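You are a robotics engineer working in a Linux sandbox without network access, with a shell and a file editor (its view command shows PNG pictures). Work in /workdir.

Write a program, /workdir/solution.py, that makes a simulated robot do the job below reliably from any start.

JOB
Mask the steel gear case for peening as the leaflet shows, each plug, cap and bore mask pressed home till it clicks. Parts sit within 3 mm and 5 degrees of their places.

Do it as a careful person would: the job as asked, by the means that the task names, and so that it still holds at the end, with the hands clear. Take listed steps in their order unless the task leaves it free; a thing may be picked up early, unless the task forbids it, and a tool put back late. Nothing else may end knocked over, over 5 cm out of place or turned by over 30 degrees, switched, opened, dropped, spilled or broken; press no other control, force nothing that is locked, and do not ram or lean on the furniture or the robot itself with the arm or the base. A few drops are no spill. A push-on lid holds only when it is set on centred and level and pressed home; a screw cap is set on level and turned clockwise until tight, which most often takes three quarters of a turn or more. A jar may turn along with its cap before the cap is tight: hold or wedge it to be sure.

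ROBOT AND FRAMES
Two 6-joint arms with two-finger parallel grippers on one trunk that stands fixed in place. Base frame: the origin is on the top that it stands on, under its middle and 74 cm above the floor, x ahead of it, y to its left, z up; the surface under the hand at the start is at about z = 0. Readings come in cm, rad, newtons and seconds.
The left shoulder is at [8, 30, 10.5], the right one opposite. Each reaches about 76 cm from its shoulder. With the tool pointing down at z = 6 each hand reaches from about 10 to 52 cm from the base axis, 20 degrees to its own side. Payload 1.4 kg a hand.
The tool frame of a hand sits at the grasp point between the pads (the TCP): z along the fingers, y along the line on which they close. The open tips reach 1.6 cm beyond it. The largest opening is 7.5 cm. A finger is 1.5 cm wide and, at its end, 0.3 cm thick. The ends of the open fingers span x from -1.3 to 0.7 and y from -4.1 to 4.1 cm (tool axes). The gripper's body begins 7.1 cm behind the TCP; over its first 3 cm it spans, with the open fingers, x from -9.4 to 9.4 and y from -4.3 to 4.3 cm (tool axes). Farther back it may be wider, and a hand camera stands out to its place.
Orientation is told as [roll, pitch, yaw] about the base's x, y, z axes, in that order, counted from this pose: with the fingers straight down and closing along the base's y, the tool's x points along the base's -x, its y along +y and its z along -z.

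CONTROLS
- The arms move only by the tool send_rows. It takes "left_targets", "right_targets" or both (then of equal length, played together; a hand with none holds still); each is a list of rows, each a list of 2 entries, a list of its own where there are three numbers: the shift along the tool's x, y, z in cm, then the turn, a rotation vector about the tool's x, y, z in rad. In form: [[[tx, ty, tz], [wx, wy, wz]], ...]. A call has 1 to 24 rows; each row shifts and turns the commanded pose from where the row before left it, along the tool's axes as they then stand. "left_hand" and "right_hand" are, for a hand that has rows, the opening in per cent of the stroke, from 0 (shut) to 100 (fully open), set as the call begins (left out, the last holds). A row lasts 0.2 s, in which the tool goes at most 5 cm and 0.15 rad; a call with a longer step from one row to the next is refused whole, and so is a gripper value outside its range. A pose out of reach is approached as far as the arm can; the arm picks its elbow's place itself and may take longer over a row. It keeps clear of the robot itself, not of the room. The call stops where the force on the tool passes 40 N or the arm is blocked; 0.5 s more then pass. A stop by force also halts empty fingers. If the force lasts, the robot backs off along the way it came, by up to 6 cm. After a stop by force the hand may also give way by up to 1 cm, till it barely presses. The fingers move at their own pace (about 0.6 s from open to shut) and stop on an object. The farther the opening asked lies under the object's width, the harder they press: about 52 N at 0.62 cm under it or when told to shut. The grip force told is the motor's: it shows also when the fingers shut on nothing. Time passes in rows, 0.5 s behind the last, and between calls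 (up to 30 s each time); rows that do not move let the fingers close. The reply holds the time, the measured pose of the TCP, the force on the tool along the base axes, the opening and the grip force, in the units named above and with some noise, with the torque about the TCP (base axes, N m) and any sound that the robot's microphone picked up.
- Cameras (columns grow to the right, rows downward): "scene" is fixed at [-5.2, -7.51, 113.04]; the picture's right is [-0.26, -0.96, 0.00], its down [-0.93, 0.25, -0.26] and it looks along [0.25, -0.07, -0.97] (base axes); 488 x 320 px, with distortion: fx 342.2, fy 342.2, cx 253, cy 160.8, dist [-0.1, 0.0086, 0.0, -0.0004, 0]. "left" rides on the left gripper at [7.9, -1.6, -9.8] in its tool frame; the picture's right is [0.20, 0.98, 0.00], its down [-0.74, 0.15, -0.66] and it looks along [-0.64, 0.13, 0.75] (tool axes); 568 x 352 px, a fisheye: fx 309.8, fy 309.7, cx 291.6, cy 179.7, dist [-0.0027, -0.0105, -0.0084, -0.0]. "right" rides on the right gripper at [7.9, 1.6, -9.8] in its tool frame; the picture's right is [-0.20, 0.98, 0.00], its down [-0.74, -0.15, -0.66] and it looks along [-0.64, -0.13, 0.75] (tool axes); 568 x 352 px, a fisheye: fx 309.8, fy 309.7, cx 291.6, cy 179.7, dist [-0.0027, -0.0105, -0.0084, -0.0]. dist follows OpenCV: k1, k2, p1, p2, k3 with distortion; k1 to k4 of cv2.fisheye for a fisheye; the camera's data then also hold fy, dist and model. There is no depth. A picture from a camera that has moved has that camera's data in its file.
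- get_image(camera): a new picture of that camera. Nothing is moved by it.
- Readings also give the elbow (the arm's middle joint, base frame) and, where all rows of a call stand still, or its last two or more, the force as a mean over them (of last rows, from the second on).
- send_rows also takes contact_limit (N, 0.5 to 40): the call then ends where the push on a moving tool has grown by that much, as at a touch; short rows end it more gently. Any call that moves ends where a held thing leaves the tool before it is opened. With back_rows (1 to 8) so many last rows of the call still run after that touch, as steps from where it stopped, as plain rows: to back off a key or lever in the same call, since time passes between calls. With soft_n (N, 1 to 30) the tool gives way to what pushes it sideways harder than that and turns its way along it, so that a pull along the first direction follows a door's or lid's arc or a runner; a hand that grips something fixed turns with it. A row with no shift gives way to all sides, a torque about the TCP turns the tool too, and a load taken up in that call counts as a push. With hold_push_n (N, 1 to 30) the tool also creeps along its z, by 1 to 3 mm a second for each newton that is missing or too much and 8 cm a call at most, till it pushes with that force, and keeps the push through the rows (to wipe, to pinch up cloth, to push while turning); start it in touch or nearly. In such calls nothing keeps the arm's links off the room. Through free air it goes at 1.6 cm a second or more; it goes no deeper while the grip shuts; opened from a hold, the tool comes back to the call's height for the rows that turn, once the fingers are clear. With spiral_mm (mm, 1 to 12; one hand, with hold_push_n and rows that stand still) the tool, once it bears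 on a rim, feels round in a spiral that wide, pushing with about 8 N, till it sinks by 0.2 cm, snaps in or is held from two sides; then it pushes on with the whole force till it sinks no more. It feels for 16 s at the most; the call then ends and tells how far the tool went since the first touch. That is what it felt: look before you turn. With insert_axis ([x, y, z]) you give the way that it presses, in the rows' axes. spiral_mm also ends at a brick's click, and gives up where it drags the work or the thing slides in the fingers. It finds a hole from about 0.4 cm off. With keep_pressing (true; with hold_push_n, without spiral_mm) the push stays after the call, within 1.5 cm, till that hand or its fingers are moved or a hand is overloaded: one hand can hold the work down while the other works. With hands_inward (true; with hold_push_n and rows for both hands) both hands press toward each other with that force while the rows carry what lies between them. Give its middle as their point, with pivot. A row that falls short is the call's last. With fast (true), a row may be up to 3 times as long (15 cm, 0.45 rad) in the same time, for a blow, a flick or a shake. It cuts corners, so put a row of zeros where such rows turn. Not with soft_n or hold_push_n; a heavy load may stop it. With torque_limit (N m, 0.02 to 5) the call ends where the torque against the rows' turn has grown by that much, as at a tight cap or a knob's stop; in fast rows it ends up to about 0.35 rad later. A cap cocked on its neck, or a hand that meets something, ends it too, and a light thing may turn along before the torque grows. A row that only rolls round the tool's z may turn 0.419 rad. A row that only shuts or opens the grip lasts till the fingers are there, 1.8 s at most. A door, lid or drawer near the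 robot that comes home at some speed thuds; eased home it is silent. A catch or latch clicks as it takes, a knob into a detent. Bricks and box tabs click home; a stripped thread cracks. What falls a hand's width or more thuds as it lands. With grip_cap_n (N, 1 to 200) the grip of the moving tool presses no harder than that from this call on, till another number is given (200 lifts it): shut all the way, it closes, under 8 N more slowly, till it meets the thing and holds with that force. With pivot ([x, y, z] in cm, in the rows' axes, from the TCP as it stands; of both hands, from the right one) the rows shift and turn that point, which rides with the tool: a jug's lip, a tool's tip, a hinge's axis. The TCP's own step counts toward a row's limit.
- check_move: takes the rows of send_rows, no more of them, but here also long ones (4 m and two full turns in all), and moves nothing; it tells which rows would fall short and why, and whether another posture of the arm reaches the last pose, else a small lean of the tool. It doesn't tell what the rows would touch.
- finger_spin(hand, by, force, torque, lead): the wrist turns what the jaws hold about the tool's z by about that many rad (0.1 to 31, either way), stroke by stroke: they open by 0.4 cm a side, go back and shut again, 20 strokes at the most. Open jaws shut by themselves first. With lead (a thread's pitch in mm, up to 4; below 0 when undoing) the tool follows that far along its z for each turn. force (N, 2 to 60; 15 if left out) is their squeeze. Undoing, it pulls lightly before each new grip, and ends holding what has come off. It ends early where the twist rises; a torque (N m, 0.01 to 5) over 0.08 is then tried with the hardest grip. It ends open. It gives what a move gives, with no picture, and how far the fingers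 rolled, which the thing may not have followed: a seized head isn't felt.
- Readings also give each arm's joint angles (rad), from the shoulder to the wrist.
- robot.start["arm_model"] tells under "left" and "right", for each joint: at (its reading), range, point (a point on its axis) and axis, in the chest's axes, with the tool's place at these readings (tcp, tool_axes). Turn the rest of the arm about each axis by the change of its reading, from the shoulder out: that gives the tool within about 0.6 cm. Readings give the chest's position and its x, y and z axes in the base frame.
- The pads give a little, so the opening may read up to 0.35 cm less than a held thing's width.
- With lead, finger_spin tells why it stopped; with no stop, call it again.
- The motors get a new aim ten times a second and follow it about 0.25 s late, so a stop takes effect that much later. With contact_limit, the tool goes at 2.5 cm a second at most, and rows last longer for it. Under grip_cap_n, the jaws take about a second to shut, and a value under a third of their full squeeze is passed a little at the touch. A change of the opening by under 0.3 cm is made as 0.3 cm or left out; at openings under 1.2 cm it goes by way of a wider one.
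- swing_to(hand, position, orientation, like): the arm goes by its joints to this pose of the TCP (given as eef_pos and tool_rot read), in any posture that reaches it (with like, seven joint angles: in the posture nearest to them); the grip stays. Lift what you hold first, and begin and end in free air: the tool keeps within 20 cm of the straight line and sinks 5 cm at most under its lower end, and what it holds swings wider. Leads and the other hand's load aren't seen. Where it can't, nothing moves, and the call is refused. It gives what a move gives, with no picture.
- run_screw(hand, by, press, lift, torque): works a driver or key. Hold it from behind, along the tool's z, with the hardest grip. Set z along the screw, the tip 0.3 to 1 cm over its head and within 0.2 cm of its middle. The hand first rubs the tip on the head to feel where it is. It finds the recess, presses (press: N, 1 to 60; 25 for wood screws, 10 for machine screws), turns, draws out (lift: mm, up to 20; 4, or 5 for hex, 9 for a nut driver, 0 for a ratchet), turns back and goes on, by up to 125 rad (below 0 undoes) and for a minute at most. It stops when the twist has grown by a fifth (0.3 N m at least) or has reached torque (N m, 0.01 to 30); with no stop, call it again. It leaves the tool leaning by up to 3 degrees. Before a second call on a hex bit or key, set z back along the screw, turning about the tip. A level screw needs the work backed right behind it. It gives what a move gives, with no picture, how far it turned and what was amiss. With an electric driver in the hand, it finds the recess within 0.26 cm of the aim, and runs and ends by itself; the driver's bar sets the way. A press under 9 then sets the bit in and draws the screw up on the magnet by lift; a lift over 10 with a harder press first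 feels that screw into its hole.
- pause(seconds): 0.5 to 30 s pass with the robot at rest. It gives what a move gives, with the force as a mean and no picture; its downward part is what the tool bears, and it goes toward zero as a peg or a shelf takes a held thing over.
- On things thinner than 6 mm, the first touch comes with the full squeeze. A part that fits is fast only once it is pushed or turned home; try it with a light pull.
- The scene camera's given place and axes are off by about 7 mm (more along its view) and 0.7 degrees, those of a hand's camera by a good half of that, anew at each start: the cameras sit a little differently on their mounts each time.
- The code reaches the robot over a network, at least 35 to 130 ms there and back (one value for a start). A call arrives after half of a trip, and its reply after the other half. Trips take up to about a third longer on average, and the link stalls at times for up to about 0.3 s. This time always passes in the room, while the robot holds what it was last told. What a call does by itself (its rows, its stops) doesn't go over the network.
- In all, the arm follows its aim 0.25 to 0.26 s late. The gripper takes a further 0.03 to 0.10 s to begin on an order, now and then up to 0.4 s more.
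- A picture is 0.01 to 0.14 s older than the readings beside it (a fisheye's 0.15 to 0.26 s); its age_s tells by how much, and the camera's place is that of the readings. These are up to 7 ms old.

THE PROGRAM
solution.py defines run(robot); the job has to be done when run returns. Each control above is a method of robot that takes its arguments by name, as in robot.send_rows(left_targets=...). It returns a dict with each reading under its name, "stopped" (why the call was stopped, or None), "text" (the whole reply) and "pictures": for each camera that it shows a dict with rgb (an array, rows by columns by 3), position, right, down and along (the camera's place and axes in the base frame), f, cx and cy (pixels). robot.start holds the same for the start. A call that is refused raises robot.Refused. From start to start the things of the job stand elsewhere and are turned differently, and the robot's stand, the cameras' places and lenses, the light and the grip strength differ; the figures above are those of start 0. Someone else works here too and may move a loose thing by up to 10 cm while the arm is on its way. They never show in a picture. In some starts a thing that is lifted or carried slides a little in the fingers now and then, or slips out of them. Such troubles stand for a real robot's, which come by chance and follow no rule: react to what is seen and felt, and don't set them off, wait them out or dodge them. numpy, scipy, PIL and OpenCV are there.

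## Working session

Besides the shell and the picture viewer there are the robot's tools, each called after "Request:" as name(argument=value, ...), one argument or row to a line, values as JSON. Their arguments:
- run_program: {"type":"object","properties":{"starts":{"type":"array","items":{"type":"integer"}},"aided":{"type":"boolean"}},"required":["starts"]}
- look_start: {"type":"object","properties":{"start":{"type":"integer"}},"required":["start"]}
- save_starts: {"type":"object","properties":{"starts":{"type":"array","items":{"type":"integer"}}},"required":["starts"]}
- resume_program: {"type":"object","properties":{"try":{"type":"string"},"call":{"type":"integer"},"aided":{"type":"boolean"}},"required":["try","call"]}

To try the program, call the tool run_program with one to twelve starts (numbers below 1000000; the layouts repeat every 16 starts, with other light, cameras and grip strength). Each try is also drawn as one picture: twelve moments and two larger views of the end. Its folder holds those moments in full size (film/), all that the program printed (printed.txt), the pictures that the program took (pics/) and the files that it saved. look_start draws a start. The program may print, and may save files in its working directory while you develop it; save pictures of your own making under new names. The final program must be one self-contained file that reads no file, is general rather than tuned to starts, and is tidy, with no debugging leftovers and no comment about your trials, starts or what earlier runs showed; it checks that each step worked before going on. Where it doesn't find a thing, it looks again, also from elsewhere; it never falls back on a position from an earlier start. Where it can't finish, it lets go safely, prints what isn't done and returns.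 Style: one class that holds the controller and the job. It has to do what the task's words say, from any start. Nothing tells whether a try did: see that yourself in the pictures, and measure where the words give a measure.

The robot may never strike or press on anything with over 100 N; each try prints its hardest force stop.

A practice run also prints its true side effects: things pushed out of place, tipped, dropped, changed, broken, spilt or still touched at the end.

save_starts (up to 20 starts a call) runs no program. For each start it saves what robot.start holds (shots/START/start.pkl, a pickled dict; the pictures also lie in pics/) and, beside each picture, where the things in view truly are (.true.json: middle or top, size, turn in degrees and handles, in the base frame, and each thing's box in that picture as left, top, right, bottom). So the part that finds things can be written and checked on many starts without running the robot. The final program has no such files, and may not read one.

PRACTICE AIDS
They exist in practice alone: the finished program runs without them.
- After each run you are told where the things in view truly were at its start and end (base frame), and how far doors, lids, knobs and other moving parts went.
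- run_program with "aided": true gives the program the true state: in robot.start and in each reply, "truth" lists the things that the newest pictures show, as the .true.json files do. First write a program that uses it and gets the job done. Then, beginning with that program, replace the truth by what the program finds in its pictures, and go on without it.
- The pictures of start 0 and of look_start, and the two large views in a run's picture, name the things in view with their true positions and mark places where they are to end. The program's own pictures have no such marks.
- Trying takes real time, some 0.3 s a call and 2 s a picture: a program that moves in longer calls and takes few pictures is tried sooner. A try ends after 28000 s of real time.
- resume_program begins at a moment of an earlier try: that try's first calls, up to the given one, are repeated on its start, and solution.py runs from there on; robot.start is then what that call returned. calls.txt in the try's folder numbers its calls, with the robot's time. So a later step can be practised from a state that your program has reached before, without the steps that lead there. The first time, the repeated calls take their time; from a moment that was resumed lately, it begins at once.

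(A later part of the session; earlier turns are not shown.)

```bash
cd /workdir; ls; ls runs | tail -20; cat runs/009_start0/notes.txt | cut -c1-260 | head -150
```

```text
aik.py
base_exp.py
build.sh
cal1.py
cal2.py
cam.py
casefit.py
core.py
dat.py
dev_tail.py
exp_tail.py
findcase.py
fing.py
fing2.py
kin.py
mock.py
mont.py
pics
prof.py
runs
shots
solution.py
src
start0
t1.py
t2.py
t3.py
t4.py
t5.py
t6.py
t7.py
t8.py
tmp
x1.py
002_start1
003_start0
004_start4
005_start12
005_start3
005_start4
005_start5
006_start13
006_start4
007_start0
008_start0
008_start4
009_start0
009_start10
[0 t=0 real=0] calibrate
   case 7 right share 0.90 hits 632 off [-0.08  0.36  0.08  1.94 -2.16  0.24]
   case 7 right share 0.74 hits 518 off [  -0.08    0.36    0.08    3.41    3.02 -178.76]
   case 10 right share 0.88 hits 529 off [ 0.04 -0.18  0.33 -0.58 -0.39  0.04]
   case 14 right share 0.96 hits 501 off [ 0.15 -0.05  0.15 -0.05 -0.27 -0.36]
   case 17 right share 0.82 hits 680 off [ 0.08 -0.21 -0.04 -0.11 -0.13 -0.45]
   case 20 right share 0.88 hits 530 off [ 0.03 -0.16  0.11 -0.77 -0.3  -0.23]
   case 25 left None
   case 28 left share 0.80 hits 619 off [ 0.32 -0.38  1.06 -1.8   1.24 -0.72]
   case 31 left share 0.80 hits 485 off [ 0.04  0.15  0.16  0.03 -0.43 -0.36]
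   case 34 left share 0.71 hits 625 off [ 0.05  0.2  -0.19 -0.11  0.05  0.1 ]
   case 37 left share 0.89 hits 575 off [-0.21 -0.14 -0.01 -0.2   0.18 -0.14]
   case 40 left share 0.70 hits 625 off [ 0.06 -0.08  0.1  -0.29 -0.01  0.1 ]
[40 t=41 real=85] sweep
errors left [-1.68  1.   -0.46  0.48  2.4   0.36 -0.39  0.04  0.39  0.53] [ 0.25 -0.61 -0.15] [ 0.03 -0.08 -0.17]
errors right [-0.84 -0.19  0.77  2.09 -0.94  0.37  0.2  -0.04  1.01 -0.27] [-0.06  0.29 -0.4 ] [ 0.35 -0.05 -0.48]
case [ 31.4  -26.53   0.  ] [('blue', [38.0, -1.0], 0.98), ('blue', [39.0, 15.0], 1.0), ('blue', [17.0, -29.0], 0.99), ('blue', [24.0, -61.0], 0.96), ('green', [20.0, 15.0], 0.97), ('orange', [18.0, -70.0], 0.99), ('red', [35.0, -70.0], 0.35), ('red', [29.0, -
[63 t=64 real=130] advance green
[63 t=64 real=130] examine ('green', array([20.14, 14.72,  1.2 ]))
   track 67 green share 1.00 hits 110 moved [ 0.01 -0.01 -0.01] turn 1 mid [19.57 15.29  1.69] tilt 1
[67 t=68 real=139] pick ('green', array([19.57, 15.29,  1.69]))
   plan right fit 3.3 z [ 0.  0. -1.] score 1.19
   track 73 green share 0.95 hits 97 moved [ 0.1  -0.2   0.08] turn 1 mid [19.68 15.08  1.77] tilt 1
   plan right fit 3.3 z [ 0.  0. -1.] score 1.33
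   settle 1 [0.1  0.07 0.06]
   shut right 1.69 52.3
[78 t=80 real=159] fit right
   case 81 right share 0.81 hits 403 off [-0.08  0.06 -0.11  0.41  0.09 -0.14]
   track 81 green share 0.90 hits 84 moved [-0.19  0.17  0.08] turn 0 mid [ 31.35 -21.92   5.74] tilt 1
   held foot [0.34 0.01 3.13] axis [-0.01 -0.   -1.  ]
   settle 4 [-0.01 -0.05  0.01]
   before [-0.01 -0.06 -1.29] [3.1, 0.3, -0.2]
[85 t=86 real=175] press right 0
   reply 86 send_rows stopped in row 5 (right hand): it sank and bears again, or is held from two sides; the commanded pose is now the measured one ['the right tool went since the first touch: [-0.02, 0.05, -0.13]', 'heard: snap', 'stopped in row 5 (right hand
   after [ 0.13 -0.02 -0.03 -0.01 -0.01 -0.02] [0.8, -0.6, 1.2] 2.07 101.8
[90 t=106 real=225] advance orange
[90 t=106 real=225] examine ('orange', array([ 17.63, -70.32,   1.2 ]))
   track 94 orange share 0.88 hits 97 moved [0.1  0.31 0.41] turn 3 mid [ 17.38 -70.26   2.11] tilt 3
[94 t=109 real=233] pick ('orange', array([ 17.38, -70.26,   2.11]))
   plan right fit 3.3 z [ 0.  0. -1.] score 1.25
   track 98 orange share 0.94 hits 102 moved [ 0.08 -0.13 -0.07] turn 3 mid [ 17.46 -70.39   2.04] tilt 1
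   plan right fit 3.3 z [ 0.  0. -1.] score 1.39
   settle 0 [ 0.04  0.06 -0.05]
   shut right 1.96 52.0
[102 t=118 real=248] fit right
   case 106 right share 0.84 hits 417 off [-0.1   0.   -0.12 -0.08  0.1   0.19]
   track 106 orange share 0.94 hits 81 moved [-0.02 -0.   -0.16] turn 2 mid [ 31.14 -31.96   5.71] tilt 2
   held foot [ 0.07 -0.06  3.45] axis [ 0.01  0.03 -1.  ]
   settle 5 [-0.22 -0.02 -0.05]
   before [-0.17  0.01 -1.35] [-1.2, 0.5, -2.0]
[111 t=126 real=268] press right 1
   reply 112 send_rows None ['the right tool went since the first touch: [-0.03, -0.04, -0.01]']
   after [-0.5   0.03 -0.81 -0.   -0.03  0.01] [1.9, -1.1, 9.8] 2.05 143.7
[116 t=148 real=321] advance red
[116 t=148 real=321] examine ('red', array([ 15.32, -19.81,   0.8 ]))
   track 120 red share 0.98 hits 62 moved [ 0.02  0.   -0.11] turn 5 mid [ 15.19 -20.13   0.65] tilt 95
   track 120 red share 0.71 hits 42 moved [ 0.01 -0.05 -0.02] turn 13 mid [ 15.2  -20.23   1.08] tilt 61
   track 120 red share 0.67 hits 36 moved [-0.03  0.07 -0.08] turn 4 mid [ 15.09 -20.07   1.23] tilt 127
   track 120 red share 0.30 hits 11 moved [0.09 0.24 0.05] turn 1 mid [ 15.16 -19.89   1.45] tilt 179
[120 t=152 real=330] pick ('red', array([ 15.19, -20.13,   0.65]))
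!! no way to take a red plug
[120 t=152 real=330] let_go
[120 t=152 real=330] advance red
[120 t=152 real=330] pick ('red', array([ 15.19, -20.13,   0.65]))
!! no way to take a red plug
[120 t=152 real=330] let_go
[120 t=152 real=330] advance red
[120 t=152 real=330] examine ('red', array([ 32.96, -71.31,   0.8 ]))
   track 125 red share 0.94 hits 60 moved [ 0.02 -0.   -0.06] turn 4 mid [ 32.9  -70.88   0.71] tilt 97
   track 125 red share 0.74 hits 43 moved [ 0.05  0.05 -0.07] turn 8 mid [ 32.84 -70.94   1.23] tilt 124
   track 125 red share 0.56 hits 27 moved [-0.07 -0.13 -0.1 ] turn 3 mid [ 32.77 -71.04   0.99] tilt 49
   track 125 red share 0.19 hits 7 moved [ 0.1  -0.06  0.  ] turn 0 mid [ 32.8  -71.18   1.4 ] tilt 180
[125 t=157 real=340] pick ('red', array([ 32.9 , -70.88,   0.71]))
   plan right move 2.5 z [ 0.  0. -1.] score 0.23
   track 130 red share 0.97 hits 69 moved [ 0.01 -0.03  0.07] turn 0 mid [ 32.91 -70.9    0.78] tilt 97
   plan right move 2.5 z [ 0.  0. -1.] score 0.36
   settle 2 [ 0.16 -0.1  -0.15]
   shut right 0.48 52.0
[136 t=169 real=359] put_down right
[143 t=177 real=377] advance red
[143 t=177 real=377] pick ('red', array([14.  ,  8.  ,  0.77]))
   plan left pass 2.5 z [ 0.  0. -1.] score 1.25
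   track 150 red share 1.00 hits 70 moved [ 0.03  0.02 -0.27] turn 4 mid [14.03  8.02  0.49] tilt 97
!! no way to take a red plug
[150 t=184 real=391] let_go
[150 t=184 real=391] advance red
[150 t=184 real=391] pick ('red', array([14.03,  8.02,  0.49]))
!! no way to take a red plug
[150 t=184 real=391] let_go
[150 t=184 real=391] advance red
[150 t=184 real=391] examine ('red', array([28.47,  7.42,  0.8 ]))
   track 153 red share 1.00 hits 62 moved [-0.01  0.06 -0.16] turn 2 mid [28.27  7.72  0.61] tilt 96
   track 153 red share 0.54 hits 37 moved [-0.06  0.01 -0.16] turn 3 mid [28.43  7.72  2.21] tilt 95
   track 153 red share 0.67 hits 38 moved [-0.02 -0.11 -0.1 ] turn 15 mid [28.3   7.57  0.99] tilt 63
   track 153 red share 0.63 hits 34 moved [ 0.01 -0.06 -0.06] turn 7 mid [28.34  7.54  1.25] tilt 125
[153 t=187 real=397] pick ('red', array([28.27,  7.72,  0.61]))
!! no way to take a red plug
[153 t=187 real=397] let_go
[153 t=187 real=397] advance red
[153 t=187 real=397] pick ('red', array([28.27,  7.72,  0.61]))
!! no way to take a red plug
[153 t=187 real=397] let_go
[153 t=187 real=397] advance red
[153 t=187 real=397] examine ('red', array([ 14.05, -11.54,   0.8 ]))
   track 156 red share 0.98 hits 63 moved [-0.01 -0.   -0.16] turn 6 mid [ 13.76 -11.49   0.61] tilt 98
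   track 156 red share 0.71 hits 41 moved [-0.07 -0.04 -0.07] turn 6 mid [ 13.84 -11.5    1.23] tilt 126
   track 156 red share 0.53 hits 27 moved [-0.01  0.01 -0.06] turn 9 mid [ 13.81 -11.49   1.03] tilt 58
   track 156 red share 0.19 hits 8 moved [-0.04  0.08  0.01] turn 1 mid [ 14.   -11.32   1.41] tilt 179
[156 t=190 real=403] pick ('red', array([ 13.76, -11.49,   0.61]))
!! no way to take a red plug
[156 t=190 real=403] let_go
[156 t=190 real=403] advance red
[156 t=190 real=403] pick ('red', array([ 13.76, -11.49,   0.61]))
!! no way to take a red plug
[156 t=190 real=403] let_go
[156 t=190 real=403] advance red
[156 t=190 real=403] examine ('red', array([ 27.54, -69.25,   0.8 ]))
   track 161 red share 0.98 hits 60 moved [ 0.01 -0.   -0.03] turn 2 mid [ 27.28 -69.2    0.74] tilt 96
   track 161 red share 0.83 hits 49 moved [ 0.01 -0.02 -0.02] turn 13 mid [ 27.23 -69.27   1.08] tilt 61
   track 161 red share 0.66 hits 35 moved [ 0.02  0.07 -0.06] turn 8 mid [ 27.27 -69.12   1.25] tilt 123
   track 161 red share 0.23 hits 10 moved [-0.01 -0.05 -0.01] turn 0 mid [ 27.22 -69.19   1.39] tilt 180
[161 t=195 real=413] pick ('red', array([ 27.28, -69.2 ,   0.74]))
   plan right move 2.5 z [-0.04 -0.12 -0.99] score 0.22
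   track 165 red share 0.99 hits 66 moved [-0.27 -0.25  0.08] turn 2 mid [ 27.01 -69.46   0.82] tilt 97
   plan right move 2.5 z [-0.04 -0.12 -0.99] score 0.36
   settle 2 [ 0.14 -0.08 -0.18]
   shut right 0.48 52.2
[171 t=206 real=431] put_down right
[178 t=214 real=448] advance red
[178 t=214 real=448] pick ('red', array([22.  , 14.  ,  0.77]))
   plan left pass 2.5 z [ 0.  0. -1.] score 1.25
   track 183 red share 0.96 hits 66 moved [ 0.21 -0.   -0.32] turn 3 mid [22.21 14.    0.45] tilt 95
!! no way to take a red plug
[183 t=220 real=459] let_go
[183 t=220 real=459] advance red
[183 t=220 real=459] pick ('red', array([22.21, 14.  ,  0.45]))
!! no way to take a red plug
[183 t=220 real=459] let_go
[183 t=220 real=459] advance red
[183 t=220 real=459] examine ('red', array([  5.61, -47.73,   0.8 ]))
   track 187 red share 1.00 hits 62 moved [ 0.   -0.02 -0.01] turn 1 mid [  5.02 -47.53   0.76] tilt 97
   track 187 red share 0.83 hits 49 moved [-0.03 -0.01 -0.01] turn 14 mid [  4.98 -47.44   1.08] tilt 62
   track 187 red share 0.67 hits 36 moved [ 0.06 -0.05 -0.06] turn 8 mid [  5.11 -47.55   1.25] tilt 123
   track 187 red share 0.31 hits 11 moved [-0.08 -0.24  0.04] turn 1 mid [  5.01 -47.73   1.44] tilt 179
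[187 t=224 real=469] pick ('red', array([  5.02, -47.53,   0.76]))
   plan right move 2.5 z [ 0.  0. -1.] score 0.27
   track 191 red share 1.00 hits 64 moved [ 0.11 -0.15 -0.03] turn 0 mid [  5.13 -47.68   0.73] tilt 97
   plan right move 2.5 z [ 0.  0. -1.] score 0.39
   settle 2 [-0.02  0.12 -0.22]
   shut right 0.99 52.2
```

```bash
cd /workdir; cat src/a_geom.py src/b_things.py
```

```text
"""Masks the steel gear case for peening, in the order of the leaflet.

Lengths are in cm, angles in rad. A pose is a 4 x 4 matrix. A part's own frame has its
origin in the middle of the end that goes in first, and its z axis toward its head.
"""
from itertools import product
from types import SimpleNamespace

import cv2
import numpy as np
from scipy.ndimage import map_coordinates
from scipy.optimize import least_squares
from scipy.spatial import cKDTree
from scipy.spatial.transform import Rotation

# ---------------------------------------------------------------- the robot

SIDE = {"left": 1, "right": -1}
OTHER = {"left": "right", "right": "left"}
DOWN = np.diag([-1.0, 1.0, -1.0])
UP = np.array([0.0, 0.0, 1.0])
STROKE = 7.5
JOINT_LOW = np.array([-2.4, -1.53, 0.5, -1.53, -1.53, -2.05])
JOINT_HIGH = np.array([2.4, 2.05, 3.0, 1.53, 1.53, 2.05])
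JOINT_FRICTION = np.array([4.0, 9.0, 6.0, 3.5, 4.5, 4.0]) / 1000
# The fingers in the tool's frame: z of the tips, x of the straight edge and of the middle of the tips.
TIP, EDGE, MIDDLE = 1.5, 0.68, 0.12
# Along a finger: z, the x of its slanting edge, its thickness.
FINGER = np.array([[-7.1, -9.4, 2.0], [-5.2, -9.4, 2.0], [-4.3, -7.1, 2.0], [-3.0, -5.0, 1.5],
                   [-1.2, -2.9, 0.76], [0.0, -1.8, 0.55], [TIP, -0.42, 0.27]])
# The outline of a finger as its hand's camera sees it: x, way out from the pad, z.
FINGER_OUTLINE = np.array([[-3.93, 0.173, -2.311], [-1.797, 0.019, 0.0], [-0.406, 0.003, 1.5], [0.632, 0.007, 1.492],
                           [0.683, 0.268, 1.518], [0.678, 0.755, -1.217], [0.68, 2.003, -4.209]])


def turn(vector):
    return Rotation.from_rotvec(vector).as_matrix()


def unit(vector):
    vector = np.asarray(vector, float)
    return vector / (np.linalg.norm(vector, axis=-1, keepdims=True) + 1e-12)


def pose(position=(0, 0, 0), axes=np.eye(3)):
    position, axes = np.asarray(position, float), np.asarray(axes, float)
    result = np.zeros(np.broadcast_shapes(position.shape[:-1], axes.shape[:-2]) + (4, 4))
    result[..., :3, :3], result[..., :3, 3], result[..., 3, 3] = axes, position, 1
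    return result


def axes_from(z, x):
    """Right-handed axes with this z and with x as near as can be to the one given."""
    z = unit(z)
    y = unit(np.cross(z, x))
    return np.stack([np.cross(y, z), y, z], -1)


def nudge(step):
    return pose(step[..., :3], turn(step[..., 3:]))


def step_between(start, end):
    """The shift and turn, in the axes of start, that lead from start to end."""
    change = np.linalg.inv(start) @ end
    return np.concatenate([change[..., :3, 3], Rotation.from_matrix(change[..., :3, :3]).as_rotvec()], -1)


def shifted(start, shift):
    return pose(shift) @ start


def adjoint(frame):
    """Takes a small shift and turn from the axes of this frame to those that it is given in."""
    axes = frame[:3, :3]
    return np.block([[axes, np.cross(frame[:3, 3], axes.T).T], [np.zeros((3, 3)), axes]])


def carry(frame, points):
    return np.asarray(points, float) @ np.swapaxes(frame[..., :3, :3], -1, -2) + frame[..., None, :3, 3]


def arm_shape(side, joints):
    """The tool's pose, and the places of shoulder, elbow and wrist, at these joint angles."""
    swing, shoulder, elbow, pitch, sway, roll = np.moveaxis(joints, -1, 0)
    zero = np.zeros_like(swing)
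    out = np.stack([np.cos(swing), np.sin(swing), zero], -1)
    across = np.stack([-np.sin(swing), np.cos(swing), zero], -1)

    def link(angle):
        return out * np.sin(angle)[..., None] + UP * np.cos(angle)[..., None]

    total = shoulder + elbow + pitch
    at_shoulder = np.array([6.0, 30.0 * side, 10.49]) + 2 * out
    at_elbow = at_shoulder + 26.4 * link(shoulder)
    at_wrist = at_elbow + 25.224 * link(shoulder + elbow - 0.2402)
    z = link(total) * np.cos(sway)[..., None] + across * np.sin(sway)[..., None]
    plain = link(total + np.pi / 2)
    x = plain * np.cos(roll)[..., None] + np.cross(z, plain) * np.sin(roll)[..., None]
    tcp = at_wrist + 7.4 * link(total) + 16.63 * z + 4.4 * x
    return pose(tcp, np.stack([x, np.cross(z, x), z], -1)), at_shoulder, at_elbow, at_wrist


def joints_for(side, tool):
    """The joint angles for a tool pose; out of reach, the elbow's angle comes out below zero."""
    x, z = tool[..., :3, 0], tool[..., :3, 2]
    hub = tool[..., :3, 3] - 16.63 * z - 4.4 * x - [6.0, 30.0 * side, 10.49]
    swing = np.arctan2(hub[..., 1], hub[..., 0])
    cos, sin = np.cos(swing), np.sin(swing)
    lean = np.arctan2(z[..., 0] * cos + z[..., 1] * sin, -z[..., 2])
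    out = np.hypot(hub[..., 0], hub[..., 1]) - 2 - 7.4 * np.sin(lean)
    high = hub[..., 2] + 7.4 * np.cos(lean)
    fold = (out ** 2 + high ** 2 - 26.4 ** 2 - 25.224 ** 2) / (2 * 26.4 * 25.224)
    bend = np.arccos(np.clip(fold, -1, 1))
    shoulder = np.arctan2(out, high) - np.arctan2(25.224 * np.sin(bend), 26.4 + 25.224 * np.cos(bend))
    elbow = np.where(fold > 1, 1 - fold, bend + 0.2402)
    sway = np.arcsin(np.clip(z[..., 1] * cos - z[..., 0] * sin, -1, 1))
    plain = -np.stack([np.cos(lean) * cos, np.cos(lean) * sin, np.sin(lean)], -1)
    roll = np.arctan2((np.cross(plain, x) * z).sum(-1), (plain * x).sum(-1))
    return np.stack([swing, shoulder, elbow, np.pi - lean - shoulder - elbow, sway, roll], -1)


def joint_error(side, joints, errors):
    """By how much the joints truly stand beyond their readings: offsets, and sag under the hand's weight."""
    tool, shoulder, elbow, wrist = arm_shape(side, joints)
    weight = tool[..., :3, 3] - 8 * tool[..., :3, 2] - 4 * tool[..., :3, 0]
    out = np.stack([np.cos(joints[..., 0]), np.sin(joints[..., 0]), 0 * joints[..., 0]], -1)
    levers = [((weight - joint) * out).sum(-1) for joint in (shoulder, elbow, wrist)]
    levers.append(-8.6 * np.sin(joints[..., 4]))
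    result = errors[..., :6] + 0 * joints
    result[..., 1:5] += errors[..., 6:10] * np.stack(levers, -1) / 30
    return result


def finger_points(gap):
    """Points over the two fingers in the tool's frame, one array for each finger."""
    points = []
    for z in (TIP, 0.8, 0.0, -1.2, -2.2, -3.2, -4.3, -5.2):
        back, thickness = (np.interp(z, FINGER[:, 0], FINGER[:, k]) for k in (1, 2))
        for x in np.linspace(back, EDGE, 3 + int((EDGE - back) / 2.5)):
            points += [[x, gap / 2, z], [x, gap / 2 + np.interp(x, [back, EDGE], [min(thickness, 0.9), thickness]), z]]
    return np.array(points), np.array(points) * [1, -1, 1]


def hand_points(gap):
    """Points over the fingers, and with some margin round the gripper's body, camera and wrist."""
    body = list(product((-10, -6, -2, 2, 6, 10.3), (-4.9, 0, 4.9), (-6.6, -11)))
    wrist = list(product((-9, 0), (-4.5, 4.5), (-15, -20))) + list(product((10.5,), (-4, 4), (-14,)))
    return np.vstack(finger_points(gap) + (body, wrist))


def in_fingers(points, gap, margin):
    """Whether points, given in the tool's frame, lie in a finger or within the margin of one."""
    x, out, z = points[..., 0], np.abs(points[..., 1]) - gap / 2, points[..., 2]
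    return ((z < TIP + margin) & (x < EDGE + margin) & (x > np.interp(z, FINGER[:, 0], FINGER[:, 1]) - margin)
            & (out > -margin) & (out < np.interp(z, FINGER[:, 0], FINGER[:, 2]) + margin))


# ---------------------------------------------------------------- the case and the parts

BOSS_TOP = 3.0
PLATE = (8.4, 13.6, 1.5)
# By the kind of part that goes there: radius of the boss, radius and height of its hole or pin.
BOSSES = {"green": (3.89, 2.94, 3.0), "orange": (3.09, 2.14, 3.0), "red": (1.04, 0.34, 3.0),
          "yellow": (1.34, 0.64, 3.0), "blue": (1.1, 0.3, 5.0), "white": (1.0, 0.4, 4.1)}
HALF_OF_SEATS = [("blue", 6.4, 11.0), ("red", 6.4, 6.6), ("red", 6.4, 2.2), ("yellow", 6.4, -2.2),
                 ("red", 6.4, -6.6), ("blue", 6.4, -11.0), ("white", 2.1, -11.6), ("yellow", 2.1, 11.6)]
SEATS = [("green", 0.0, 4.5), ("orange", 0.0, -5.4)] + [
    (kind, sign * x, sign * y) for kind, x, y in HALF_OF_SEATS for sign in (1, -1)]
ORDER = ("green", "orange", "red", "yellow", "blue", "white")
NAMES = {"green": "large bore mask", "orange": "small bore mask", "red": "red plug", "yellow": "yellow plug",
         "blue": "blue cap", "white": "white cap"}


def stopper(tip, shank, flange, handle, length):
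    return [[(0, tip), (0.32, shank), (1.0, shank)], [(1.0, flange), (1.19, flange)],
            [(1.19, handle), (length - 0.1, handle), (length, handle - 0.1)]]


def part_type(shape, lying, give, take):
    """A kind of part, as a stack of round pieces, each given by (height, radius) along its profile.

    lying: the angle of its axis to the vertical when it lies on its side. give: how much of it the hand covers
    that passes it on. take: how much of its head the hand covers that fits it.
    """
    profile = np.vstack(shape)
    return SimpleNamespace(shape=shape, profile=profile, length=profile[-1, 0], radius=profile[:, 1].max(),
                           head=shape[-1][0][1], foot=shape[0][1][1], is_cap=len(shape) == 1,
                           lying=lying and np.radians(lying), give=give, take=take)


PARTS = {
    "green": part_type(stopper(2.8, 2.9, 3.5, 1.0, 3.4), None, None, 1.6),
    "orange": part_type(stopper(2.0, 2.1, 2.7, 1.0, 3.4), None, None, 1.6),
    "red": part_type(stopper(0.23, 0.32, 0.8, 0.6, 2.8), 97, 0.8, 1.3),
    "yellow": part_type(stopper(0.52, 0.6, 1.1, 0.745, 2.8), 103, 0.8, 1.3),
    "blue": part_type([[(0, 0.69), (2.46, 0.69), (2.6, 0.55)]], 90, 0.95, 1.15),
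    "white": part_type([[(0, 0.8), (1.65, 0.8), (1.8, 0.65)]], 90, 0.65, 0.75),
}


def along(place, height):
    """The point at this height on a part's axis."""
    return place[..., :3, 3] + place[..., :3, 2] * height


def middle(place, kind):
    return along(place, PARTS[kind].length / 2)


def underside(place, kind):
    """The z of a part's lowest point."""
    rise = place[..., 2, 2, None]
    heights, radii = PARTS[kind].profile.T
    return place[..., 2, 3] + (heights * rise - radii * np.sqrt(np.maximum(1 - rise ** 2, 0))).min(-1)


def part_points(kind):
    return np.vstack([ring(8) * radius + UP * height for height, radius in PARTS[kind].profile])


def seat_place(case, index):
    """The pose of a part that is home in this seat."""
    kind, x, y = SEATS[index]
    return case @ pose([x, y, BOSS_TOP if PARTS[kind].is_cap else BOSS_TOP - 1.0])


def ring(count):
    angle = np.arange(count) * 2 * np.pi / count
    return np.stack([np.cos(angle), np.sin(angle), 0 * angle], -1)


def case_edges(filled=()):
    """Points on the sharp edges of the case, with the way each edge runs, less those that parts cover."""
    points, ways = [], []
    for index, (kind, x, y) in enumerate(SEATS):
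        outer, inner, top = BOSSES[kind]
        for radius, height in [(outer, BOSS_TOP)] + ([] if index in filled else [(inner, top)]):
            circle = ring(int(10 + 12 * radius))
            points.append(circle * radius + [x, y, height])
            ways.append(np.cross(UP, circle))
    for sign, axis in product((1, -1), (0, 1)):
        run = np.arange(2.4 - PLATE[1 - axis], PLATE[1 - axis] - 2.3, 0.7)
        way = np.eye(3)[1 - axis]
        points.append(run[:, None] * way + np.eye(3)[axis] * sign * PLATE[axis] + UP * PLATE[2])
        ways.append(np.tile(way, (len(run), 1)))
    return np.vstack(points), np.vstack(ways)


def finger_edges(gap):
    """Points on the outline of both fingers in the tool's frame, running clockwise as the camera sees them."""
    points, ways = [], []
    for start, end, count in zip(FINGER_OUTLINE, FINGER_OUTLINE[1:], (12, 10, 6, 2, 12, 12)):
        share = (np.arange(count) + 0.5) / count * 0.84 + 0.08
        points.append(start + share[:, None] * (end - start) + [0, gap / 2, 0])
        ways.append(np.tile(unit(end - start), (count, 1)))
    points, ways = np.vstack(points), np.vstack(ways)
    return np.vstack([points, points * [1, -1, 1]]), np.vstack([ways, ways * [-1, 1, -1]])
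```

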